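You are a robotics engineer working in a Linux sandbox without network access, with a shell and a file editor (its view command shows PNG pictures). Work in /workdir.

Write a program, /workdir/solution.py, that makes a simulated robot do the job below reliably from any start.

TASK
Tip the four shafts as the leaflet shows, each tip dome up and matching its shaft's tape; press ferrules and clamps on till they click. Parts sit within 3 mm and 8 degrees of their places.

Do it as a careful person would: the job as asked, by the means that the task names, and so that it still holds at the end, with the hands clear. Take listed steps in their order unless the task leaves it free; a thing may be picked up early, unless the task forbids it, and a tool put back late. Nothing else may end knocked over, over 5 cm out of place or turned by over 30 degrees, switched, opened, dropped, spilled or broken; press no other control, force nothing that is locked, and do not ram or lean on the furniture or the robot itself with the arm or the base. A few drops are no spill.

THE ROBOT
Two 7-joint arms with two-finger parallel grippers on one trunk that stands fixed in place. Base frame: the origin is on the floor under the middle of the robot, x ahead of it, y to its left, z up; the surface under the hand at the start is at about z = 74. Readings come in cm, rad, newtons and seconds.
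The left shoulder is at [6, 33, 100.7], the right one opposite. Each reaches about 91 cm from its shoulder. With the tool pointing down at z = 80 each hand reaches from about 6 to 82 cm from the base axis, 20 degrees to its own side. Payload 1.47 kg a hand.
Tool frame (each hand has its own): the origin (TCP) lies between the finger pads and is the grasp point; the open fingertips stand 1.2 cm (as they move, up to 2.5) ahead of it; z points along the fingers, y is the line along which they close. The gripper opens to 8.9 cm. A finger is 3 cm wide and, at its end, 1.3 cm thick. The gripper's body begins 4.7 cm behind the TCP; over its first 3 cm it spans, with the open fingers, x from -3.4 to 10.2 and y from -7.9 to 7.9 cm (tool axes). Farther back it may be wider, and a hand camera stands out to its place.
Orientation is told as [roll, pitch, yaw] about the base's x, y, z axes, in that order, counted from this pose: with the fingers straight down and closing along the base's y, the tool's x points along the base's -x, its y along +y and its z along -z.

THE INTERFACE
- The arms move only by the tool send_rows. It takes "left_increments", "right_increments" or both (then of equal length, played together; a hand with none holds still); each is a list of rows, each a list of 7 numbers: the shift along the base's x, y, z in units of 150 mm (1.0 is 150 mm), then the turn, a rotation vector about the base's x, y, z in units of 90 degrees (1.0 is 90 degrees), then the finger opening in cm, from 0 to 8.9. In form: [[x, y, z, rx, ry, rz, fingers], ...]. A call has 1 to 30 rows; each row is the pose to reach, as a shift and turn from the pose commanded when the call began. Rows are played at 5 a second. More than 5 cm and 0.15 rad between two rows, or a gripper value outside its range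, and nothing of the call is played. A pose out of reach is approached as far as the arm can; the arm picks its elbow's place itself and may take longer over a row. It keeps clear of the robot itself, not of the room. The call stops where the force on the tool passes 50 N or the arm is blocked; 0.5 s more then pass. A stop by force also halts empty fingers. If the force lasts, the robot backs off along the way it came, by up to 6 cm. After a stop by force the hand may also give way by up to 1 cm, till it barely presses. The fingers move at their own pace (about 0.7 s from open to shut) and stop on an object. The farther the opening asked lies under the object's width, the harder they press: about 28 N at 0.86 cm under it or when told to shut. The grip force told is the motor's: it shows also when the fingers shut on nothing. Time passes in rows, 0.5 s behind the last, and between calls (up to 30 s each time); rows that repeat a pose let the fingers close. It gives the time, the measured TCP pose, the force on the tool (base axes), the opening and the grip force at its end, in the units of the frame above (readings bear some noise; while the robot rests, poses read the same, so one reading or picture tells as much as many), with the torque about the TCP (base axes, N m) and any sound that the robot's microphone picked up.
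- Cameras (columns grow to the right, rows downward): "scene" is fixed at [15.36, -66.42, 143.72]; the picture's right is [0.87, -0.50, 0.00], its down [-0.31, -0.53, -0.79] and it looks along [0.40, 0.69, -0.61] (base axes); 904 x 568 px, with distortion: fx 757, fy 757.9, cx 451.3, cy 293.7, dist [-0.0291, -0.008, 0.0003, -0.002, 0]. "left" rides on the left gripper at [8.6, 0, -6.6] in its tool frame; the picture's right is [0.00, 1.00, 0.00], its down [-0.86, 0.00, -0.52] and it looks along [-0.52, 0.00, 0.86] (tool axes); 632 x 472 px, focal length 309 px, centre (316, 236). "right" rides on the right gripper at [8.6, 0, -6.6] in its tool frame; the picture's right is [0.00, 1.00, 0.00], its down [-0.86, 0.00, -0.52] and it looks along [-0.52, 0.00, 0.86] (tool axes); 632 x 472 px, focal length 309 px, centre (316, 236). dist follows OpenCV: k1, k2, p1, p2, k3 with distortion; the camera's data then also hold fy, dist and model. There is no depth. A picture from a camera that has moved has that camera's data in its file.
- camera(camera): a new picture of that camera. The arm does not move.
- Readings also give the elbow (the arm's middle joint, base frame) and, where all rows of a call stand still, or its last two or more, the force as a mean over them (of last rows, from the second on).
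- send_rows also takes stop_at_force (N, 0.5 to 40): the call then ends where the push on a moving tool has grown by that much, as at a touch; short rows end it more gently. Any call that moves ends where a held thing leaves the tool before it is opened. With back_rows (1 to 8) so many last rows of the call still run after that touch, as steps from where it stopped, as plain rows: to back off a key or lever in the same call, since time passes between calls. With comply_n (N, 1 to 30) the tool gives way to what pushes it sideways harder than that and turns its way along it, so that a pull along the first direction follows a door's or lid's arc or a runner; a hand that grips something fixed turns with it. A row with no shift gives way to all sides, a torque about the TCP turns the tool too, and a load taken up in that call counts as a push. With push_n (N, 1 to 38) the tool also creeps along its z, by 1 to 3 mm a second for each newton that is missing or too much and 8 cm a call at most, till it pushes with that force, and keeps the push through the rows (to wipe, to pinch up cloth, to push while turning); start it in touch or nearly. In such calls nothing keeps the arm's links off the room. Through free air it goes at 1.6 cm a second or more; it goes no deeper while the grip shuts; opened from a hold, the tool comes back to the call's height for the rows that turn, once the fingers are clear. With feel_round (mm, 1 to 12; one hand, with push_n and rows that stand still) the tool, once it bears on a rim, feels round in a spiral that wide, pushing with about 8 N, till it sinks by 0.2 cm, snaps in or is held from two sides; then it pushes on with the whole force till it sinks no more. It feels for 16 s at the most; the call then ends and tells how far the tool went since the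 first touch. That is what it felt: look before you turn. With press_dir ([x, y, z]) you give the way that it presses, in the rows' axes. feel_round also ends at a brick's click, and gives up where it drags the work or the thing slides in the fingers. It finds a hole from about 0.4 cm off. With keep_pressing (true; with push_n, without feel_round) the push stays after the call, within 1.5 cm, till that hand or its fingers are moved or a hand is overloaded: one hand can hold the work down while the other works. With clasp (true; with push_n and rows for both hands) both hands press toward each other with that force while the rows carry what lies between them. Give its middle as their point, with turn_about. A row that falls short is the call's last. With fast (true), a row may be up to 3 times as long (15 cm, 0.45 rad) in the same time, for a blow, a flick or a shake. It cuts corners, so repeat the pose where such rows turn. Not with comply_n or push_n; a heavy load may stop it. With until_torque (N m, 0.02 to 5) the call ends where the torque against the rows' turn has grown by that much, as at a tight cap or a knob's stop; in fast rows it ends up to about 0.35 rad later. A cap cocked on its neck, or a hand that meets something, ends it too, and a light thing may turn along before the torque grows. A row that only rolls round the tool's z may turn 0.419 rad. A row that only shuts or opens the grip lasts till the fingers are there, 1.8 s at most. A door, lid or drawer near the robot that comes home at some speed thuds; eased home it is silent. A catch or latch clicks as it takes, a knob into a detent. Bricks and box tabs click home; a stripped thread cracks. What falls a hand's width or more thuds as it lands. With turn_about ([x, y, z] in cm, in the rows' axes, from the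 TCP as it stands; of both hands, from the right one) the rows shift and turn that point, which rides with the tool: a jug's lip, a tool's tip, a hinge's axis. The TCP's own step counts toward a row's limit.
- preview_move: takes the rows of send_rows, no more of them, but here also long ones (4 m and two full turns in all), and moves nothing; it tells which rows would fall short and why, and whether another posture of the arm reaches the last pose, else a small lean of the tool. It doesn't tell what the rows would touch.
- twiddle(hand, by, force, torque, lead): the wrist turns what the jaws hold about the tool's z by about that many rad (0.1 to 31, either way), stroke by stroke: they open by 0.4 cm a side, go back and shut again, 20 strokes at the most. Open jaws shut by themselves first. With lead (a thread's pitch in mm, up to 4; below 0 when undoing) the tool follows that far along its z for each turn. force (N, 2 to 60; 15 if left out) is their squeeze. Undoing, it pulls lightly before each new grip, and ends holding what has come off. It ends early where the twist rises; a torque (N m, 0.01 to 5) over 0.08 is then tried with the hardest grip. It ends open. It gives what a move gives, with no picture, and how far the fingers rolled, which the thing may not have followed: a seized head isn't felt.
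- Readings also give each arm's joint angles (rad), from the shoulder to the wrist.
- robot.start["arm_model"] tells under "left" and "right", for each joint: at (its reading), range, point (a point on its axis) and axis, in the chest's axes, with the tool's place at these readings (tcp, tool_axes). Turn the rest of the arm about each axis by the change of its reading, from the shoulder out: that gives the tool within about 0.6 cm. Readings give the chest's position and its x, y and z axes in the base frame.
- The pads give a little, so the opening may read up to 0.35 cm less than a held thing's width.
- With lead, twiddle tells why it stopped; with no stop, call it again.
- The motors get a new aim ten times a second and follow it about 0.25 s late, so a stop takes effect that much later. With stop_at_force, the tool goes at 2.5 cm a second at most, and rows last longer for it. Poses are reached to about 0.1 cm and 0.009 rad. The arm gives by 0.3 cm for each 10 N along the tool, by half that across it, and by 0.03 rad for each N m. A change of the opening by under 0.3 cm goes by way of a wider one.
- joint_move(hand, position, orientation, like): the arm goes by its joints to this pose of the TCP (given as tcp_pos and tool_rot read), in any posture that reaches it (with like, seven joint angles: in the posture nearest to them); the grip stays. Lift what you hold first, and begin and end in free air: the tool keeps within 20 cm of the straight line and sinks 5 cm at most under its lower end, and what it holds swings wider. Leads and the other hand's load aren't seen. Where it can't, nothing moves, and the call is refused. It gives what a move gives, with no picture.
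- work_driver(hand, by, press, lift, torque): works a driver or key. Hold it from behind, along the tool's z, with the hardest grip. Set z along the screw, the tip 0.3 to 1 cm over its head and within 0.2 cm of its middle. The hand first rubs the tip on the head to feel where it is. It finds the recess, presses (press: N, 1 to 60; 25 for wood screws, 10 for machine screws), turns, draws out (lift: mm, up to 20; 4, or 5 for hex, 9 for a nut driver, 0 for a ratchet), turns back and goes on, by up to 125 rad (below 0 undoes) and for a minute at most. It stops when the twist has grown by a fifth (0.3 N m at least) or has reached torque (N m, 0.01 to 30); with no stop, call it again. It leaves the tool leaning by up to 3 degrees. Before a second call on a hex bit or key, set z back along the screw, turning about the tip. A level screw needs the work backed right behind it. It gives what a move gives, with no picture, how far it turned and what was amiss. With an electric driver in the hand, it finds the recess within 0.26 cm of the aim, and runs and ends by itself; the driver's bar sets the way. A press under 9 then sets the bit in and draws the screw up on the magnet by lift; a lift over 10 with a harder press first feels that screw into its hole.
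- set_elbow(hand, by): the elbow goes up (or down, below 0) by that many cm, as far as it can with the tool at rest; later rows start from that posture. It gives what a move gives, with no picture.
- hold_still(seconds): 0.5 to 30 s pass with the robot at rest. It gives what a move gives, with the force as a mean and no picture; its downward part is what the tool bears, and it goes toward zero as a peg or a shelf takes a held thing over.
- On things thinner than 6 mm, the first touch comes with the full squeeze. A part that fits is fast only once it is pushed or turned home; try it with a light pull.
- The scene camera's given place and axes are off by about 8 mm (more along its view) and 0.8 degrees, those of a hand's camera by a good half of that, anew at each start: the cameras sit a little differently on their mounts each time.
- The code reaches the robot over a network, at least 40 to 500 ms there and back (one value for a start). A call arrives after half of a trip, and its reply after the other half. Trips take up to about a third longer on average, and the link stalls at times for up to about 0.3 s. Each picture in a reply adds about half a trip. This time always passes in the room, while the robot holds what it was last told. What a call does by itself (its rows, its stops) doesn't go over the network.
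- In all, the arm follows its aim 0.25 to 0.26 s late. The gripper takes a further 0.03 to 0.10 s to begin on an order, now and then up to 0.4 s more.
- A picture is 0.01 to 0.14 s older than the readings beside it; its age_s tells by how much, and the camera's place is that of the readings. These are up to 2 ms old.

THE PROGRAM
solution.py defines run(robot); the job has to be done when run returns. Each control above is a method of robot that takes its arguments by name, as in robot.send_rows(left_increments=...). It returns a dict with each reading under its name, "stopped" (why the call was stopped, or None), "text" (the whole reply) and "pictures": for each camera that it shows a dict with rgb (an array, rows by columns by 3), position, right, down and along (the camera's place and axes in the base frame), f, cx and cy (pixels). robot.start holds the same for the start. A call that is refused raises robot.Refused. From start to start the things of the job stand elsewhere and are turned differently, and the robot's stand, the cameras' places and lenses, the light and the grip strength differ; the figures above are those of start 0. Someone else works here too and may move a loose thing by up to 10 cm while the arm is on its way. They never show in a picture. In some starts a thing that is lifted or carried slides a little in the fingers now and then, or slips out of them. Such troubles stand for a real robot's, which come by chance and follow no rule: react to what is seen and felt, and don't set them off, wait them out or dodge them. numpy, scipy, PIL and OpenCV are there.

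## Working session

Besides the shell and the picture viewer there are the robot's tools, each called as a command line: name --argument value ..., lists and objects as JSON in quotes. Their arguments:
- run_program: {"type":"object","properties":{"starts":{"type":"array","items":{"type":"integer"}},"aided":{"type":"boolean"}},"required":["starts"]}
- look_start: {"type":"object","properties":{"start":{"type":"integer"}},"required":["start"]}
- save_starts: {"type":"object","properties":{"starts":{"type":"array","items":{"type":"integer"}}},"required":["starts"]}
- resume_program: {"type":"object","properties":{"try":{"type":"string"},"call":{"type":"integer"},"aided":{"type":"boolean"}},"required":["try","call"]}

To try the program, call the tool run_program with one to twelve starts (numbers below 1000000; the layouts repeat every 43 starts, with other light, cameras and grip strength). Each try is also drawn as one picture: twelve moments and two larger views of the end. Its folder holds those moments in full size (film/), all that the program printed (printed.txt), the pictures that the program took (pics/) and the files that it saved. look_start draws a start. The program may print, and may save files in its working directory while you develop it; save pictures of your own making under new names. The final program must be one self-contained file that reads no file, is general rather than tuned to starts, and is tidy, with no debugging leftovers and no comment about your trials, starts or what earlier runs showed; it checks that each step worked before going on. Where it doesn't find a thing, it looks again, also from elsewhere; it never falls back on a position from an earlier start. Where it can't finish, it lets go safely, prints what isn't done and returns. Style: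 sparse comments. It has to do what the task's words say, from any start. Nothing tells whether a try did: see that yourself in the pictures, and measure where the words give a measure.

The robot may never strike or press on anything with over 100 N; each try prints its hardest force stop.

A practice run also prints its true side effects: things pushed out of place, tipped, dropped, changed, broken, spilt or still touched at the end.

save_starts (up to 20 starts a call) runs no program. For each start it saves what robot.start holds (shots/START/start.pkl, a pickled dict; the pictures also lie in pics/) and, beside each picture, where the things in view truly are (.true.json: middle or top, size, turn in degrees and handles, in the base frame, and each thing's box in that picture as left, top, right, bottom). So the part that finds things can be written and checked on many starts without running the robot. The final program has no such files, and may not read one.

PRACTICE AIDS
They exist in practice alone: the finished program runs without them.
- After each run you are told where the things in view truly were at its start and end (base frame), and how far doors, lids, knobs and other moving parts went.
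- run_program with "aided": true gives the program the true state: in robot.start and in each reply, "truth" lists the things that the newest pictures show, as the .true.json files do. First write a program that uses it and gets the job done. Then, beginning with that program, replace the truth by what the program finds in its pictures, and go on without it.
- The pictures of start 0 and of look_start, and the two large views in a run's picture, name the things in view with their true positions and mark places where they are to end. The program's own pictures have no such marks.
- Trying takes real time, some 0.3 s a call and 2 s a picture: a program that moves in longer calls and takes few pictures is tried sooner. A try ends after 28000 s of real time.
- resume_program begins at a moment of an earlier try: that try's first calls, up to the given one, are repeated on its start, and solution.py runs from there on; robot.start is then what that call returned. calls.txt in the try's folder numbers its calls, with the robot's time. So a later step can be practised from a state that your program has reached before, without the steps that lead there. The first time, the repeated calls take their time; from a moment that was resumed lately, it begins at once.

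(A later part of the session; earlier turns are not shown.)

```bash
cd /workdir && ls && wc -l src/*.py dev/*.py && cat src/a_core.py src/b_hand.py
```

```text
dev
pics
runs
shots
solution.py
src
start0
   76 src/a_core.py
  220 src/b_hand.py
   58 src/c_shapes.py
   48 src/d_space.py
  118 src/e_station.py
   77 src/f_parts.py
   62 dev/ba.py
   49 dev/collect.py
   10 dev/crops.py
    4 dev/geo.py
   27 dev/kin.py
   45 dev/lib0.py
   46 dev/load.py
   59 dev/meas.py
   15 dev/mont.py
   13 dev/ortho.py
  927 total
"""Tips four cue shafts: ferrules first, then the tips by tape colour, then the clamps."""
import itertools

import cv2
import numpy as np
from scipy import ndimage
from scipy.spatial.transform import Rotation

# Lengths are in cm and angles in degrees. A hand's pose is (x, y, z, yaw, tilt): its fingers
# close along a level line, and a positive tilt lowers its camera.
UP = np.array([0.0, 0.0, 1.0])
TOOL_DOWN = np.diag([-1.0, 1.0, -1.0])
OPEN = 8.9
CAMERA_AT = np.array([8.6, 0.0, -6.6])
CAMERA_PITCH = 31.1
# Straight stretches of an open finger's outline as its camera sees it, in tool axes.
FINGER_OUTLINE = np.array([
    [[-1.45, 4.44, -1.70], [-1.45, 4.44, 0.60]],
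    [[-1.00, 4.44, 1.13], [1.00, 4.44, 1.13]],
    [[1.47, 4.72, 1.11], [1.47, 5.00, 1.11]],
    [[1.52, 5.14, 0.70], [1.52, 5.14, -0.20]],
    [[1.02, 5.605, -0.30], [1.02, 5.605, -2.30]]])
rng = np.random.default_rng(0)


class Trouble(Exception):
    """A step did not go as planned."""


def unit(v):
    return v / (np.linalg.norm(v, axis=-1, keepdims=True) + 1e-12)


def turn(yaw):
    c, s = np.cos(np.radians(yaw)), np.sin(np.radians(yaw))
    return np.array([[c, -s, 0], [s, c, 0], [0, 0, 1]])


def tool_axes(yaw, tilt):
    c, s = np.cos(np.radians(tilt)), np.sin(np.radians(tilt))
    return turn(yaw) @ np.array([[c, 0, -s], [0, 1, 0], [s, 0, c]]) @ TOOL_DOWN


def heading(v):
    return np.degrees(np.arctan2(v[1], v[0]))


def finger_reach(width):
    """How far the fingertips stand ahead of the TCP."""
    return np.sqrt(30.25 - (width / 2 - 0.9) ** 2) - 3.0


def maximise(score, start, spread, rounds=16, size=120):
    """Cross-entropy search; score takes an array with one candidate in each row."""
    mean, spread = np.array(start, float), np.array(spread, float)
    cover = np.eye(len(mean))
    for _ in range(rounds):
        steps = rng.standard_normal((size, len(mean))) @ np.linalg.cholesky(cover).T
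        steps[0] = 0
        best = steps[np.argsort(-score(mean + steps * spread))[:size // 7]]
        cover = 0.4 * cover + 0.6 * best.T @ best / len(best) + 1e-8 * np.eye(len(mean))
        mean = mean + best.mean(0) * spread
    return mean, float(score(mean[None])[0])


def sample(image, pixels):
    """Bilinear lookup at (column, row) positions; zero outside the picture."""
    flat = np.clip(pixels, -9, 9999).astype(np.float32).reshape(-1, 2)
    padded = np.zeros((-(-len(flat) // 1024) * 1024, 2), np.float32)
    padded[:len(flat)] = flat
    found = cv2.remap(image, padded.reshape(-1, 1024, 2), None, cv2.INTER_LINEAR)
    return found.reshape(len(padded), -1)[:len(flat)].reshape(pixels.shape[:-1] + image.shape[2:])


def blur(image, sigma):
    return cv2.GaussianBlur(image, (0, 0), sigma)
def ramp(x, zero, one):
    return np.clip((x - zero) / (one - zero), 0, 1)


# By log(red / green), log(green / blue) and log(red), once the board's wood has this colour:
BOARD_COLOUR = np.array([0.73, 0.66, 0.52])
COLOURS = {
    "ferrule": lambda a, b, red: ramp(b - 0.6 * a, 0.14, 0.06) * ramp(a, 0.4, 0.25) * ramp(red, -1.6, -0.25) ** 2,
    "clamp": lambda a, b, red: ramp(a, 0.24, 0.32) * ramp(b, 0.18, 0.28) * ramp(red + 1.6 * a, -0.05, 0.15),
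    "blue": lambda a, b, red: ramp(a, -0.05, -0.3) * ramp(b, -0.05, -0.25),
    "green": lambda a, b, red: ramp(a, -0.05, -0.3) * ramp(b, 0.15, 0.35),
    "black": lambda a, b, red: ramp(red, -1.0, -1.35) * ramp(np.hypot(a, b), 0.45, 0.2),
    "brown": lambda a, b, red: ramp(a, 0.27, 0.35) * ramp(a, 0.7, 0.55) * ramp(b, 0.22, 0.34) * ramp(red + 1.6 * a, 0.25, 0.05)}
TIP_COLOURS = ("blue", "brown", "green", "black")


class View:
    """A hand camera's picture, with the corrected place of the camera."""

    def __init__(self, picture, hand):
        given = Rotation.from_matrix(np.array([picture[k] for k in ("right", "down", "along")]).T).as_matrix()
        self.axes = given @ Rotation.from_rotvec(hand.mount[3:]).as_matrix()
        self.eye = picture["position"] + given @ hand.mount[:3]
        self.tool = given @ camera_in_tool().T
        self.tcp = picture["position"] - self.tool @ CAMERA_AT
        self.focal = picture["f"]
        self.centre = np.array([picture["cx"], picture["cy"]]) - 0.5
        self.rgb = (picture["rgb"] * hand.gains / 255).astype(np.float32)
        self.likenesses = {}
        smooth = blur(self.rgb, 0.8)
        self.slope = [cv2.Sobel(smooth, -1, *order) / 8 for order in ((1, 0), (0, 1))]
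        self.clear = np.ones(self.rgb.shape[:2], np.float32)
        width = hand.reading[hand.side + "_width"]
        for side, (thick, start, end) in itertools.product((1, -1), ((0.8, 0, 1.5), (1.3, 1, 5.5), (2.6, 4, 6))):
            corners = np.array(list(itertools.product(
                (-1.55, 1.55), side * (width / 2 + np.array([0, thick])), finger_reach(width) - np.array([start, end]))))
            outline = cv2.convexHull(self.project(self.tcp + corners @ self.tool.T).astype(np.float32))
            cv2.fillConvexPoly(self.clear, np.round(outline).astype(np.int32), 0)
        self.clear = cv2.erode(self.clear, np.ones((3, 3)))

    def project(self, points):
        d = (points - self.eye) @ self.axes
        return self.focal * d[..., :2] / np.maximum(d[..., 2:], 0.1) + self.centre

    def sees(self, points):
        return sample(self.clear, self.project(points))

    def colour(self, points):
        return sample(self.rgb, self.project(points))

    def features(self):
        """Rays in the camera's axes toward distinctive spots, and their descriptions."""
        grey = (255 * np.clip(self.rgb.mean(2), 0, 1)).astype(np.uint8)
        spots, descriptions = cv2.SIFT_create(1500, contrastThreshold=0.015).detectAndCompute(grey, self.clear.astype(np.uint8))
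        pixels = np.array([spot.pt for spot in spots]).reshape(-1, 2) - 0.25
        return unit(np.column_stack([(pixels - self.centre) / self.focal, np.ones(len(pixels))])), descriptions

    def likeness(self, kind):
        """How much each pixel looks like a part of this kind, from 0 to 1."""
        if kind not in self.likenesses:
            red, green, blue = np.log(blur(self.rgb, 0.6) + 0.04).transpose(2, 0, 1)
            self.likenesses[kind] = COLOURS[kind](red - green, green - blue, red).astype(np.float32)
        return self.likenesses[kind]

    def match(self, contour, kind=None, slip=0.0):
        """For each candidate contour: how well the picture bears it out, and how much of it shows."""
        points, steps, outward = contour
        pixels = self.project(points)
        along = (self.project(points + 0.01 * steps) - pixels) * 100
        length = np.sqrt((along ** 2).sum(-1))
        across = along[..., ::-1] * [1, -1] / (length[..., None] + 1e-9)
        pixels = pixels + slip
        weight = length * sample(self.clear, pixels)
        slope = sample(self.slope[0], pixels) * across[..., :1] + sample(self.slope[1], pixels) * across[..., 1:]
        slope = np.sqrt((slope ** 2).sum(-1))
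        value = np.sqrt(slope / (slope + 0.25))
        if kind:
            image, out = self.likeness(kind), across * outward[..., None]
            value += 0.15 * sum(sample(image, pixels - gap * out) - sample(image, pixels + gap * out) for gap in (1.3, 3.5))
        return (value * weight).sum(-1), weight.sum(-1)


def camera_in_tool():
    c, s = np.cos(np.radians(CAMERA_PITCH)), np.sin(np.radians(CAMERA_PITCH))
    return np.array([[0, 1, 0], [-c, 0, -s], [-s, 0, c]]).T


def align(views, mount_play=(1e-4, 1e-6)):
    """Corrects the views' places so that the features they share agree.

    Returns the features' positions and the correction that is common to all views."""
    found = [view.features() for view in views]
    pairs, rays = [], []
    for i, j in itertools.combinations(range(len(views)), 2):
        if min(len(found[i][0]), len(found[j][0])) > 8 and np.linalg.norm(views[i].eye - views[j].eye) > 3:
            matches = [m for m, rival in cv2.BFMatcher().knnMatch(found[i][1], found[j][1], k=2) if m.distance < 0.75 * rival.distance]
            pairs += [(i, j)] * len(matches)
            rays += [(found[i][0][m.queryIdx], found[j][0][m.trainIdx]) for m in matches]
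    if len(pairs) < 20:
        return np.zeros((0, 3)), np.zeros(6)
    pairs, rays, rows = np.array(pairs), np.array(rays), np.arange(len(pairs))
    given_eyes, given_axes = np.array([view.eye for view in views]), np.array([view.axes for view in views])
    prior = np.vstack([np.tile(np.repeat([0.05, 0.0012], 3), (len(views), 1)), np.repeat(mount_play, 3)]).ravel()
    change = np.zeros((len(views) + 1, 6))
    for tolerance in np.geomspace(2 + 12 * mount_play[0], 0.25, 14) / views[0].focal:
        eyes = given_eyes + np.einsum("nij,nj->ni", given_axes, change[:-1, :3] + change[-1, :3])
        axes = given_axes @ Rotation.from_rotvec(change[:-1, 3:] + change[-1, 3:]).as_matrix()
        first, second = np.einsum("nkij,nkj->kni", axes[pairs], rays)
        base, normal = eyes[pairs[:, 1]] - eyes[pairs[:, 0]], np.cross(first, second)
        ranges = [(np.cross(base, ray) * normal).sum(1) / ((normal ** 2).sum(1) + 1e-9) for ray in (second, first)]
        points = eyes[pairs[:, 0]] + ranges[0][:, None] * first
        levers = np.cross(first, np.cross(second, base)), np.cross(second, np.cross(base, first))
        scale = tolerance * np.sqrt((levers[0] ** 2 + levers[1] ** 2).sum(1))
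        miss = (base * normal).sum(1) / scale
        weight = (np.minimum(*ranges) > 6) * (np.maximum(*ranges) < 70) / (1 + (miss / 2) ** 2) ** 2
        slopes = np.zeros((len(pairs),) + change.shape)
        for k, sign in enumerate((-1, 1)):
            slopes[rows, pairs[:, k]] = np.einsum("nij,nki->nkj", axes[pairs[:, k]], np.stack([sign * normal, levers[k]], 1)).reshape(-1, 6)
        slopes[:, -1] = slopes.sum(1)
        slopes = slopes.reshape(len(pairs), -1) / scale[:, None]
        change -= np.linalg.solve((slopes.T * weight) @ slopes + np.diag(prior ** -2),
                                  slopes.T @ (weight * miss) + change.ravel() / prior ** 2).reshape(-1, 6)
    for view, eye, turned in zip(views, eyes, axes):
        view.eye, view.axes = eye, turned
    return points[weight > 0.5], change[-1]


def fit_mount(hand, pictures):
    """Finds the camera's turn on its mount from the scene, and its shift from the outline of the open fingers."""
    brightest = dict(pictures[0], rgb=np.max([picture["rgb"] for picture in pictures], 0))
    outline = np.concatenate([FINGER_OUTLINE, FINGER_OUTLINE * [1, -1, 1]])
    steps = np.repeat(outline[:, 1] - outline[:, 0], 12, 0) / 12
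    points = np.repeat(outline[:, 0], 12, 0) + steps * np.tile(np.arange(12) + 0.5, len(outline))[:, None]

    def score(shifts):
        moved = view.tcp + (points - shifts[:, None] @ camera_in_tool().T) @ view.tool.T
        return agreement([view], lambda _: (moved, steps @ view.tool.T, None))

    for play in (0.5, 0.03):
        hand.mount = hand.mount + align([View(picture, hand) for picture in pictures], (play, 0.01))[1]
        view = View(brightest, hand)
        view.clear[:] = 1
        fits = [maximise(score, np.zeros(3), play * np.array([0.3, 0.4, 0.8]), size=300) for _ in range(3)]
        hand.mount[:3] += max(fits, key=lambda fit: fit[1])[0]


class Hand:
    def __init__(self, robot, side):
        self.robot, self.side = robot, side
        self.left = 1 if side == "left" else -1
        self.mount, self.gains, self.ready = np.zeros(6), np.ones(3), False
        self.width = OPEN
        self.reading = robot.start
        self.pose = np.zeros(5)
        self.sync()

    def sync(self):
        """Takes the measured pose for the commanded one."""
        self.axes = Rotation.from_euler("xyz", self.reading[self.side + "_tool_rot"]).as_matrix() @ TOOL_DOWN
        yaw = self.pose[3] + (heading(self.axes[:, 1]) - self.pose[3] + 90) % 360 - 180
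        tilt = np.degrees(np.arctan2(-self.axes[2, 0], -self.axes[2, 2]))
        self.pose = np.array([*self.reading[self.side + "_tcp_pos"], yaw, tilt])

    def unwound(self, yaw):
        """The equal yaw that lies within the wrist's travel."""
        return self.left * ((self.left * yaw + 75) % 360 - 75)

    def between(self, path, step, angle):
        poses, last = [], self.pose
        for pose in np.array(path, float):
            change = pose - last
            count = max(1, int(np.ceil(max(np.linalg.norm(change[:3]) / step, np.linalg.norm(change[3:]) / angle))))
            poses += [last + change * (k + 1) / count for k in range(count)]
            last = pose
        return poses

    def rows(self, poses):
        turns = Rotation.from_matrix([tool_axes(*pose[3:]) @ self.axes.T for pose in poses]).as_rotvec() / (np.pi / 2)
        return {self.side + "_increments": [
            [*map(float, (pose[:3] - self.pose[:3]) / 15), *map(float, rot), float(self.width)] for pose, rot in zip(poses, turns)]}

    def can_follow(self, path):
        try:
            text = self.robot.preview_move(**self.rows(self.between(path, 60, 60)))["text"]
        except self.robot.Refused:
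            return False
        self.preview_text = text
        return "short" not in text

    def follow(self, path, step=4.0, hold=1, **options):
        """Plays the path; returns why it was stopped, or None."""
        poses = self.between(path, step, 7) + [np.array(path[-1], float)] * hold
        for first in range(0, len(poses), 24):
            some = poses[first:first + 24]
            self.reading = self.robot.send_rows(**self.rows(some), **options)
            self.pose, self.axes = some[-1].copy(), tool_axes(*some[-1][3:])
            stopped = self.reading["stopped"] or ("out of reach" in self.reading["text"] and "out of reach")
            if stopped or "push_n" in options:
                self.sync()
            if stopped:
                return stopped
        return None

    def shift(self, by, **options):
        return self.follow([self.pose + [*by, 0, 0]], **options)

    def grip(self, width):
        self.width = min(width, OPEN)
        self.follow([self.pose], hold=3)
        return self.reading[self.side + "_width"]

    def picture(self):
        return self.robot.camera(camera=self.side)["pictures"][self.side]

    def look(self):
        return View(self.picture(), self)


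def camera_pose(eye, yaw, tilt):
    return np.array([*(eye - tool_axes(yaw, tilt) @ CAMERA_AT), yaw, tilt])
```

```bash
cd /workdir && cat src/c_shapes.py src/d_space.py src/e_station.py src/f_parts.py
```

```text
class Shape:
    """A round body. Rims are (radius, height, facing), walls (radius, from, to); a rim that faces
    neither way is only a line round the body."""

    def __init__(self, radius, half, rims=None, walls=None):
        self.radius, self.half = radius, half
        self.rims = rims or [(radius, half, 1), (radius, -half, -1)]
        self.walls = walls or [(radius, -half, half)]

    def contour(self, eye, centres, axes):
        """Points on the edges seen from eye, steps along them, and which side is outside (0: neither)."""
        height = ((eye - centres) * axes).sum(1, keepdims=True)
        level = eye - centres - height * axes
        toward = unit(level)[:, None]
        beside = np.cross(axes[:, None], toward)
        centres, axes, pieces = centres[:, None], axes[:, None], []
        share = np.linspace(-1, 1, 21)[1::2]

        def graze(radius):
            return np.arccos(np.minimum(1, radius / (np.linalg.norm(level, axis=1, keepdims=True) + 1e-9)))

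        def spoke(angle):
            return np.cos(angle)[..., None] * toward + np.sin(angle)[..., None] * beside

        for radius, at, facing in self.rims:
            near, open_to_eye = graze(radius), facing * (height - at) > 0
            arcs = [(near * share, near, facing * ~open_to_eye)]
            if facing:
                arcs.append((np.pi + (np.pi - near) * share, (np.pi - near) * open_to_eye, facing * open_to_eye))
            for angle, span, outline in arcs:
                pieces.append((centres + at * axes + radius * spoke(angle), spoke(angle + np.pi / 2) * (0.2 * radius * span[..., None]),
                               -outline * np.ones_like(angle)))
        for (radius, low, high), side in itertools.product(self.walls, (1, -1)):
            at = low + (high - low) * (np.arange(5)[:, None] + 0.5) / 5
            points = centres + at * axes + radius * spoke(side * graze(radius))
            pieces.append((points, axes * np.full((5, 1), (high - low) / 5), np.full(points.shape[:2], -side)))
        return [np.concatenate(column, 1) for column in zip(*pieces)]


FERRULE = Shape(0.64, 0.935)
TIP = Shape(0.69, 0.33)
DOME = 0.13
CLAMP = Shape(1.06, 2.3, [(1.02, 2.26, 1), (1.06, 1.2, 0), (1.06, -1.5, 0), (1.06, -2.3, -1)], [(1.06, 1.2, 2.2), (1.06, -2.3, -1.5)])
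SHAFT = Shape(0.64, 0, [(0.39, 7.1, 1), (0.64, 5.7, 0), (0.64, 4.2, 0), (0.64, 3.0, 0)], [(0.39, 6.2, 7.1), (0.64, 3.0, 5.7)])


def shape_of(kind):
    return {"ferrule": FERRULE, "clamp": CLAMP}.get(kind, TIP)


def agreement(views, contour_for, kind=None):
    sums = np.sum([view.match(contour_for(view), kind) for view in views], 0)
    return sums[0] / (sums[1] + 20)


def shape_score(views, shape, centres, axes=UP, kind=None):
    axes = unit(axes) + 0 * centres
    return agreement(views, lambda view: shape.contour(view.eye, centres, axes), kind)
class Solid:
    """A box, or a cylinder along its own z."""

    def __init__(self, centre, half, axes=np.eye(3), rounded=False):
        self.centre, self.half, self.axes, self.rounded = np.array(centre, float), np.array(half, float), axes, rounded
        self.span = np.abs(axes) @ self.half

    def distance(self, points):
        d = np.abs((points - self.centre) @ self.axes)
        d = np.stack([np.hypot(d[:, 0], d[:, 1]), d[:, 2]], 1) - self.half[1:] if self.rounded else d - self.half
        return np.linalg.norm(np.maximum(d, 0), axis=1) + np.minimum(d.max(1), 0)


def clearance(points, solids, cap=1.0):
    """The least distance from the points to any solid, up to cap."""
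    least, low, high = cap, points.min(0), points.max(0)
    for solid in solids:
        reach = solid.span + max(least, 0)
        if (solid.centre - reach < high).all() and (solid.centre + reach > low).all():
            near = points[points[:, 2] < solid.centre[2] + reach[2]]
            near = near[(np.abs(near - solid.centre) < reach).all(1)]
            if len(near):
                least = min(least, solid.distance(near).min())
    return least


def box_skin(x, y, z, spacing):
    lines = [np.linspace(low, high, int(np.ceil((high - low) / spacing)) + 1) for low, high in (x, y, z)]
    skin = np.ones([len(line) for line in lines], bool)
    skin[1:-1, 1:-1, 1:-1] = False
    return np.stack(np.meshgrid(*lines, indexing="ij"), -1)[skin]


FINGER_SKIN = np.vstack([box_skin((-1.5, 1.5), (0, 1.3), (-4, 0), 0.4), box_skin((-1.5, 1.5), (0, 2.8), (-6.5, -4), 0.8)])
BODY_SKIN = np.vstack([
    box_skin((-1.5, 1.5), (-7.9, 7.9), (-8, -4.4), 1.0), box_skin((-3.5, 3.5), (-5.3, 5.3), (-8, -4.7), 1.0),
    box_skin((-5.6, 4.5), (-5.3, 5.3), (-19, -7.7), 1.5), box_skin((6.8, 10.4), (-2, 2), (-9.5, -4.7), 1.0),
    box_skin((4.5, 9), (-1, 1), (-15, -9), 1.5), box_skin((-8, 8), (-8, 8), (-31, -19), 3.0)])


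def hand_points(pose, width):
    finger = FINGER_SKIN + [0, width / 2, finger_reach(width)]
    return pose[:3] + np.vstack([finger, finger * [1, -1, 1], BODY_SKIN]) @ tool_axes(*pose[3:]).T


def strain(hand, pose):
    """The distance from the shoulder to the wrist."""
    return np.linalg.norm(pose[:3] - 24.7 * tool_axes(*pose[3:])[:, 2] - [6, 33 * hand.left, 100.7])
TABLE = 74.0
SHAFT_OFFSETS = np.array([-10.5, -3.5, 3.5, 10.5])
RACK_HALF = np.array([3.1, 15.0, 1.5])
BOARD_HALF = np.array([7.0, 10.8, 0.5])
RIDGE_AT, RIDGE_HALF = np.array([-5.0, 0.0, 1.35]), np.array([0.6, 10.0, 0.35])
PEGS = [(np.array([u, v, 1.3]), radius) for u, radius in ((-0.2, 0.33), (4.8, 0.6)) for v in (-8.1, -2.7, 2.7, 8.1)]


def spot_rack(views):
    """The middle and yaw of the rack: four dark tapes in a row on a strip of pale wood."""
    cell = 0.2
    xs, ys = np.arange(25, 85, cell), np.arange(-42, 42, cell)
    ground = np.stack(np.meshgrid(xs, ys, [TABLE + 3.4], indexing="ij"), -1)[:, :, 0]
    seen = np.array([view.sees(ground) for view in views])
    red = np.array([np.log(view.colour(ground)[..., 0] + 0.08) for view in views])
    red = blur(((red * seen).sum(0) / (seen.sum(0) + 1e-3)).astype(np.float32), 1)

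    def at(u, v, yaw):
        dx, dy, _ = turn(yaw) @ [u, v, 0] / cell
        return cv2.warpAffine(red, np.float32([[1, 0, -dy], [0, 1, -dx]]), red.shape[::-1], borderMode=cv2.BORDER_REPLICATE)

    best = (0.25, None, None)
    for yaw in np.arange(-30, 31, 1.5):
        wood = np.sort([at(-0.8, v + side, yaw) for v in SHAFT_OFFSETS for side in (-3, -1.8, 1.8, 3)], 0)[2]
        score = wood - np.sort([at(-0.4, v, yaw) for v in SHAFT_OFFSETS], 0)[2:].mean(0)
        i, j = np.unravel_index(score.argmax(), score.shape)
        if score[i, j] > best[0]:
            best = (score[i, j], np.array([xs[i], ys[j], TABLE]), yaw)
    return best[1:]


def rim_of(half, count):
    """Points round the top of a box, and the steps between them."""
    corners = np.array([[-1, -1, 1], [1, -1, 1], [1, 1, 1], [-1, 1, 1]]) * half
    steps = (np.roll(corners, -1, 0) - corners) / count
    return (corners + steps * (np.arange(count) + 0.5)[:, None, None]).reshape(-1, 3), np.tile(steps, (count, 1))


def placed(points, poses):
    """The points under each of the poses (x, y, z, yaw)."""
    return np.einsum("sij,pj->spi", Rotation.from_euler("z", poses[:, 3:], degrees=True).as_matrix(), points) + poses[:, None, :3]


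class Station:
    """The rack with its shafts, the loose board before it and the leaflet behind it."""

    def __init__(self, views, middle, yaw):
        def in_row(poses):
            feet = placed(np.outer(SHAFT_OFFSETS, [0, 1, 0]), poses)
            return shape_score(views, SHAFT, feet.reshape(-1, 3)).reshape(-1, 4).mean(1)

        pose, self.quality = max((maximise(in_row, [*middle, yaw], [0.25, 0.25, 0.15, 0.7], 12) for _ in range(2)), key=lambda fit: fit[1])
        self.middle, self.axes, self.table = pose[:3], turn(pose[3]), pose[2]
        self.shafts = placed(np.outer(SHAFT_OFFSETS, [0, 1, 0]), pose[None])[0]
        self.board = np.array([*self.point(-13.1, 0), pose[3]])
        self.leaflet = 8.0

    def point(self, u, v, height=0.0):
        return self.middle + self.axes @ [u, v, height]

    def local(self, points):
        return (points - self.middle) @ self.axes

    def on_board(self, point):
        return self.board[:3] + turn(self.board[3]) @ point

    def fit_board(self, views):
        rim, rim_steps = rim_of(BOARD_HALF, 16)
        ridge, ridge_steps = rim_of(RIDGE_HALF, 8)
        rim = rim + [0, 0, BOARD_HALF[2]]
        points, steps = np.vstack([rim, ridge + RIDGE_AT]), np.vstack([rim_steps, ridge_steps])
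        outward = unit(np.cross(rim_steps, UP))
        greens = [blur(view.rgb[..., 1], 2) for view in views]

        def contrast(poses):
            total = 0
            for (view, green), gap in itertools.product(zip(views, greens), (0.3, 1.0, 2.0)):
                inside, outside = (view.project(placed(rim + side * gap * outward, poses)) for side in (-1, 1))
                seen = sample(view.clear, inside) * sample(view.clear, outside)
                total = total + (seen * (sample(green, inside) - sample(green, outside))).mean(1)
            return total

        def edges(poses):
            contour = placed(points, poses), placed(steps, poses * [0, 0, 0, 1]), None
            return agreement(views, lambda view: contour)

        rough, _ = max((maximise(contrast, self.board, [reach, 2 * reach, 0, 4 * reach], 12) for reach in (0.5, 2)), key=lambda fit: fit[1])
        self.board, _ = maximise(edges, rough, [0.15, 0.15, 0, 0.6], 12)

    def fit_leaflet(self, views):
        """How far behind the shafts the white of the leaflet begins."""
        back = np.arange(7, 12, 0.2)
        ground = np.array([[self.point(u, v) for v in range(-14, 15, 2)] for u in back])
        seen = sum(view.sees(ground) for view in views) + 1e-3
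        white = sum(view.sees(ground) * sample(view.likeness("ferrule"), view.project(ground)) for view in views) / seen
        self.leaflet = back[np.argmax(np.append((white > 0.5).sum(1)[:-1] >= 3, True))] - 0.4

    def read_tapes(self, views):
        fits = np.zeros((4, 4))
        for (k, foot), view in itertools.product(enumerate(self.shafts), views):
            level = (view.eye - foot) * [1, 1, 0]
            tape = foot + 0.64 * unit(level) + np.outer([3.4, 3.6, 3.8], UP)
            if np.linalg.norm(level) > 0.4 * (view.eye - foot)[2]:
                fits[k] += [(view.sees(tape) * sample(view.likeness(colour), view.project(tape))).sum() for colour in TIP_COLOURS]
        order = max(itertools.permutations(range(4)), key=lambda order: fits[range(4), order].sum())
        self.tapes = [TIP_COLOURS[k] for k in order]
        self.tape_fits = fits

    def board_solids(self):
        axes = turn(self.board[3])
        return ([Solid(self.on_board([0, 0, BOARD_HALF[2]]), BOARD_HALF, axes), Solid(self.on_board(RIDGE_AT), RIDGE_HALF, axes)]
                + [Solid(self.on_board(at), [radius, radius, 0.3], rounded=True) for at, radius in PEGS])

    def fixed_solids(self):
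        leaning = self.axes @ Rotation.from_euler("y", 30, degrees=True).as_matrix()
        return ([Solid(self.point(0, 0, -5), [60, 80, 5], self.axes), Solid(self.point(0, 0, RACK_HALF[2]), RACK_HALF, self.axes),
                 Solid(self.point(self.leaflet, 0) + leaning @ [5, 0, 15.5], [5, 70, 15.5], leaning)]
                + [Solid(self.point(-3.3, v, 1.5), [0.3, 0.6, 0.6], self.axes) for v in (-13.6, 13.6)])
class Part:
    """A loose part. Its axis points to the end that belongs on top, where that is known."""

    def __init__(self, kind, centre, axis, score):
        self.kind, self.centre, self.axis, self.score = kind, centre, axis, score
        self.shape = shape_of(kind)
        self.known_way = False

    @property
    def lean(self):
        return np.degrees(np.arccos(np.clip(self.axis[2], -1, 1)))

    def solid(self):
        side = unit(np.cross(self.axis, [0.6, 0.8, 0.1]))
        half = [self.shape.radius, self.shape.radius, self.shape.half + (DOME if self.shape is TIP else 0)]
        return Solid(self.centre, half, np.column_stack([side, np.cross(self.axis, side), self.axis]), rounded=True)


def drop(shape, axes):
    """How far below its middle a body reaches."""
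    return shape.half * np.abs(axes[..., 2]) + shape.radius * np.hypot(axes[..., 0], axes[..., 1])


def find_seeds(views, station, kind, count):
    """The places where the views agree on a blob of the part's colour, strongest first."""
    cell, size = 0.2, shape_of(kind).radius
    us, vs, heights = np.arange(-26, station.leaflet + 2, cell), np.arange(-30, 30, cell), np.arange(0.5, 5.8, 0.4)
    grid = station.middle + np.stack(np.meshgrid(heights, us, vs, indexing="ij"), -1)[..., [1, 2, 0]] @ station.axes.T
    total = seen = 0
    for view in views:
        both = sample(np.dstack([view.likeness(kind) * view.clear, view.clear]), view.project(grid))
        total, seen = total + both[..., 0], seen + both[..., 1]
    mean = (total / np.maximum(seen, 2.5)).astype(np.float32)
    strength = np.array([blur(level, 0.4 * size / cell) - blur(level, 1.6 * size / cell) for level in mean])
    for foot in station.shafts:
        strength[np.linalg.norm((grid - foot)[..., :2], axis=-1) < 1.3] = 0
    strength[:, us > station.leaflet - 0.4] = 0
    seeds = []
    while len(seeds) < count and strength.max() > 0.1:
        seeds.append(grid.reshape(-1, 3)[strength.argmax()])
        strength[:, np.linalg.norm((grid[0] - seeds[-1])[..., :2], axis=-1) < 1.8 * size] = 0
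    return seeds


def fit_part(views, station, kind, seed):
    """The pose of a part near the seed that best explains the views."""
    shape, levels = shape_of(kind), station.table + np.array([0, 1, 1.65, 3])
    views = [view for view in views if view.sees(seed) > 0.5]
    if len(views) < 2:
        return Part(kind, seed, UP, 0.0)
    blobs = [blur(view.likeness(kind), 0.4 * shape.radius * view.focal / np.linalg.norm(view.eye - seed)) for view in views]
    inset = max(shape.half - 0.5, 0.2)

    def filled(poses):
        spine = poses[:, None, :3] + np.array([[-inset], [0], [inset]]) * unit(poses[:, None, 3:])
        return np.mean([sample(blob, view.project(spine)) for view, blob in zip(views, blobs)], (0, 2))

    def score(poses):
        hover = np.abs((poses[:, 2] - drop(shape, unit(poses[:, 3:])))[:, None] - levels).min(1)
        outline = shape_score(views, shape, poses[:, :3], poses[:, 3:], kind)
        return outline + 0.1 * np.minimum(filled(poses) - 0.5, 0) - 0.08 * np.clip(hover - 0.1, 0, 0.4)

    axes = rng.standard_normal((6000, 3))
    axes[:500] *= [0, 0, 1]
    axes[500:2500] *= [1, 1, 0]
    axes = unit(axes)
    poses = np.hstack([seed + inset * rng.uniform(-1.3, 1.3, (6000, 1)).clip(-1, 1) * axes + 0.2 * rng.standard_normal(axes.shape), axes])
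    poses = poses[np.argsort(-filled(poses))[:600]]
    scores, fits = score(poses), []
    for _ in range(3):
        start = poses[scores.argmax()]
        fits.append(maximise(score, start, [0.15, 0.15, 0.2] + [0.1 / shape.half ** 0.7] * 3, 9, 70))
        alike = poses[:, 3:] @ start[3:]
        scores[(alike if shape is CLAMP else np.abs(alike)) > 0.9] -= 0.1
    pose, value = max(fits, key=lambda fit: fit[1])
    pose, value = maximise(score, [*pose[:3], *unit(pose[3:])], [0.05] * 6, 8, 70)
    return Part(kind, pose[:3], unit(pose[3:]), value)
```

```bash
cd /workdir && cat dev/load.py dev/collect.py; cat /tmp/t4.py; cat /tmp/t5.py; cat dev/build.sh
```

```text
import glob,pickle,json,numpy as np,cv2,time,sys
np.set_printoptions(suppress=True,precision=2,linewidth=200)
for f in sorted(glob.glob('/workdir/src/*.py')): exec(compile(open(f).read(),f,'exec'))
class FH:
    def __init__(s,side='right',w=8.9,mount=None,gains=None):
        s.side=side; s.mount=np.zeros(6) if mount is None else mount; s.gains=np.ones(3) if gains is None else gains; s.reading={side+'_width':w}
def save(im,f='/tmp/a.png'):
    if im.dtype!=np.uint8: im=(np.clip(im,0,1)*255).astype(np.uint8)
    cv2.imwrite(f,im[...,::-1] if im.ndim==3 else im)
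def grid(ims,cols):
    ims=list(ims)
    while len(ims)%cols: ims.append(0*ims[0])
    return np.vstack([np.hstack(ims[i:i+cols]) for i in range(0,len(ims),cols)])
def dataset(d):
    D=pickle.load(open(d+'/data.pkl','rb'))
    for e in D['data']: e['pic']['rgb']=cv2.imdecode(e['pic']['rgb'],1)
    return D
SETS={int(d.split('start')[1]):d for d in sorted(glob.glob('/workdir/runs/009_*')+glob.glob('/workdir/runs/010_*'))}
def true_rack(D):
    O=D['rack'][1]; return np.array([round((O[0]-4.3)/5)*5+4.3,round(O[1]/5)*5,74])
def things(e): return e['truth']['things'] if isinstance(e['truth'],dict) else e['truth']
def prepared(s):
    D=dataset(SETS[s]); O=true_rack(D); h=FH()
    try: h.mount=pickle.load(open(f'/tmp/mm{s}.pkl','rb'))
    except OSError: fit_mount(h,[e['pic'] for e in D['data'][:9]]); pickle.dump(h.mount,open(f'/tmp/mm{s}.pkl','wb'))
    bp=np.array([[u,v,1] for u in np.arange(-16.5,-7,.5) for v in np.arange(-10,10,.5)])+O
    vs=[View(e['pic'],h) for e in D['data'] if e['name']=='survey']
    h.gains=np.array([.73,.66,.52])/np.median(np.vstack([v.colour(bp)[v.sees(bp)>.99] for v in vs]),0)
    for e in D['data']: e['v']=View(e['pic'],h)
    D['O']=O; D['survey']=[e['v'] for e in D['data'] if e['name']=='survey']; D['over']=[e['v'] for e in D['data'] if e['name']=='over']
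    D['cloud']=align(D['survey'])[0]
    T={}
    for e in D['data'][:9]:
        for t in things(e):
            if t['name'].endswith(('cue tip','ferrule','tip clamp')): T[(t['name'],tuple(t['centre']))]=t
    D['parts']=list(T.values())
    for t in D['parts']: t['kind']=t['name'].split()[0] if 'cue' in t['name'] else t['name'].split()[-1]; t['close']=[e['v'] for e in D['data'] if e['name']==('close',t['name'],tuple(t['centre']))]
    return D
def draw(v,shape,c,a=UP,size=200,R=None,label='',extra=()):
    P,T,o=shape.contour(v.eye,np.array([c],float),unit(np.array([a],float))); P,T,o=P[0],T[0],o[0]; ok=np.linalg.norm(T,axis=1)>1e-6
    u=v.project(P[ok]); t=unit(v.project(P[ok]+.01*T[ok])-u); n=t[:,::-1]*[1,-1]*o[ok][:,None]
    m=(u.min(0)+u.max(0))/2; r=R or (u.max(0)-u.min(0)).max()/2*1.35+3; k=size/2/r
    im=cv2.warpAffine((np.clip(v.rgb,0,1)**.8*255).astype(np.uint8),np.array([[k,0,size/2-k*m[0]],[0,k,size/2-k*m[1]]]),(size,size),flags=cv2.INTER_CUBIC)
    for q,d in zip((u-m)*k+size/2,n):
        cv2.line(im,tuple(np.round(q).astype(int)),tuple(np.round(q+4*d).astype(int)),(0,255,255))
    cv2.putText(im,label,(2,12),0,.42,(255,255,0)); return im
import pickle
LOG=open('log.txt','w')
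def say(*a): print(*a,file=LOG,flush=True)
np.set_printoptions(suppress=True,precision=2,linewidth=200)
def run(robot):
    H={s:Hand(robot,s) for s in ('left','right')}; data=[]
    def pic(h,name):
        r=robot.camera(camera=h.side); p=r['pictures'][h.side]; p2=dict(p); p2['rgb']=cv2.imencode('.png',p['rgb'])[1]
        data.append(dict(name=name,side=h.side,pic=p2,pose=h.pose.copy(),truth=r.get('truth'),w=h.reading[h.side+'_width'])); return p
    for h in H.values():
        say('park',h.follow([[*h.pose[:2],112,*h.pose[3:]],[30,h.left*48,112,h.left*60,0]]),h.reading[h.side+'_joint angles'])
    h=H['right']; pics=[]
    for eye,yaw,tilt in (((30,-12,114),0,-5),((32,0,110),0,0),((34,10,114),-25,-10)):
        say('ov',h.follow([camera_pose(np.array(eye,float),yaw,tilt)],hold=2),h.reading['right_joint angles']); pics.append(pic(h,'over'))
    h.mount=fit_mount(pics); sc,O,ry=spot_rack([View(p,h) for p in pics]); say(h.mount,sc,O,ry)
    F=turn(ry)
    solids=[Solid(O+[0,0,1.5],[3.1,15,1.5],F),Solid(O+[0,0,5],[1,12,5],F),Solid(O+[-5,0,3],[22,60,3],F)]
    lean=F@Rotation.from_euler('y',30,degrees=True).as_matrix()
    solids.append(Solid(O+F@[8,0,0]+lean@[5,0,15.5],[5,70,15.5],lean))
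    def go(goal,cruise=90):
        for hub in (0,1):
            a=h.pose.copy(); b=goal.copy(); a[2]=max(a[2],cruise); b[2]=max(b[2],cruise); m=O+F@[-8,0,0]; m[2]=max(a[2],b[2])
            path=[a]+([np.r_[m,a[3:]],np.r_[m,b[3:]]] if hub else [])+[b,goal]
            if strain(h,goal)>71: return False
            if min(clearance(hand_points(p,8.9),solids) for p in h.between(path,2,10))<0.1: continue
            ok=h.can_follow(path)
            if not ok or len(data)<5: say('PREVIEW',goal,round(strain(h,goal)),h.preview_text[:600])
            if not ok: return False
            st=h.follow(path,hold=2); say('go',goal,round(strain(h,goal)),st,h.reading['right_joint angles'],h.reading['right_elbow'],h.reading['t'])
            return not st
    for u,v in ((-18,12),(-2,12),(-2,0),(-18,0),(-18,-12),(-2,-12)):
        eye=O+F@[u,v,25]
        for yaw in (-90,-120,-60,-150):
            toward=(turn(yaw)[:,0]@(F@[-10-u,-v,0]))
            if go(camera_pose(eye,yaw,-27+0.9*toward)): pic(h,'survey'); break
    T={}
    for d in data:
        for t in d['truth']['things'] if isinstance(d['truth'],dict) else d['truth']: T[(t['name'],tuple(t['centre']))]=t
    parts=[t for t in T.values() if t['name'].endswith(('cue tip','ferrule','tip clamp'))]
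    extra=[t for t in parts if 'cue tip' not in t['name'] and t['tilt']<5][::4][:2]
    for k,t in enumerate([t for t in parts if 'cue tip' in t['name'] or t['tilt']>=5]+extra):
        n=0; c=np.array(t['centre'])
        for yaws in ((0,15,-20),(-70,-50,-90),(-150,-130,-170))[::1 if k%2 else -1]:
            for (tilt,up,dist),yaw in itertools.product(((20,11,14.5),(10,10,16.5),(0,8,19.5),(-15,5,22)),yaws):
                a=np.radians(CAMERA_PITCH-up); eye=c-dist*tool_axes(yaw,tilt)@[-np.sin(a),0,np.cos(a)]
                if go(camera_pose(eye,yaw,tilt),88): pic(h,('close',t['name'],tuple(c))); break
    go(camera_pose(O+[-10,0,30],-90,-24))
    pickle.dump(dict(data=data,parts=parts,things=list(T.values()),rack=(sc,O,ry),mount=h.mount),open('data.pkl','wb'))
    print(len(data),len(parts),sc,O,ry,h.reading['t'])
exec(open('dev/load.py').read())
def one(s):
    D=prepared(s); V=D['survey']; out=[]
    S=Station(V,*D['rack'][1:]); S.fit_leaflet(V)
    for kind in ('ferrule','clamp'):
        seeds=find_seeds(V,S,kind,10); out.append(kind[0]+str([next((k for k,c in enumerate(seeds) if np.linalg.norm((c-t['centre'])[:2])<2.3),-1) for t in D['parts'] if t['kind']==kind]).replace(' ',''))
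    R=[]
    for t in D['parts']:
        if len(t['close'])<2: continue
        align(t['close']); c=np.array(t['centre'])
        if not np.mean([v.sees(c) for v in t['close']])>.5: continue
        p=fit_part(t['close'],S,t['kind'],c+[.1,-.1,.2]); l=min(p.lean,180-p.lean)
        R.append((s,t['kind'],t['tilt'],c,p.centre,p.axis,p.score,S.table))
    return f"{s} "+' '.join(out),R
from multiprocessing import Pool
cv2.setNumThreads(1); A=[]
with Pool(2) as p:
    for r,R in p.imap(one,sorted(SETS)): print(r,end=' | '); A+=R
pickle.dump(A,open('/tmp/A.pkl','wb'))
exec(open('dev/load.py').read())
A=pickle.load(open('/tmp/A.pkl','rb')); print()
lean=lambda a:np.degrees(np.arccos(a[2]))
for k in ('ferrule','clamp')+TIP_COLOURS:
    U=[r for r in A if r[1]==k and r[2]<5]
    e=np.array([r[4]-r[3] for r in U]); print(k,len(U),'mean',np.median(e,0),'sd',e.std(0),'lean',np.sort([min(lean(r[5]),180-lean(r[5])) for r in U]).round()[-5:],'score',np.sort([r[6] for r in U])[:3],'flip',sum(r[5][2]<0 for r in U))
for r in A:
    if r[2]>=5: print(r[0],r[1],r[2],round(lean(r[5])),r[4]-r[3],round(r[6],2),end=' | ')
#!/bin/bash
# build.sh [dev file]: joins src/*.py (and the dev file) into solution.py
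cd /workdir; python3 - "$@" <<'P'
import glob,sys
s='\n\n\n'.join(open(f).read().strip('\n') for f in sorted(glob.glob('src/*.py'))+sys.argv[1:])+'\n'
compile(s,'solution.py','exec'); open('solution.py','w').write(s); print(s.count('\n'),'lines')
P
```

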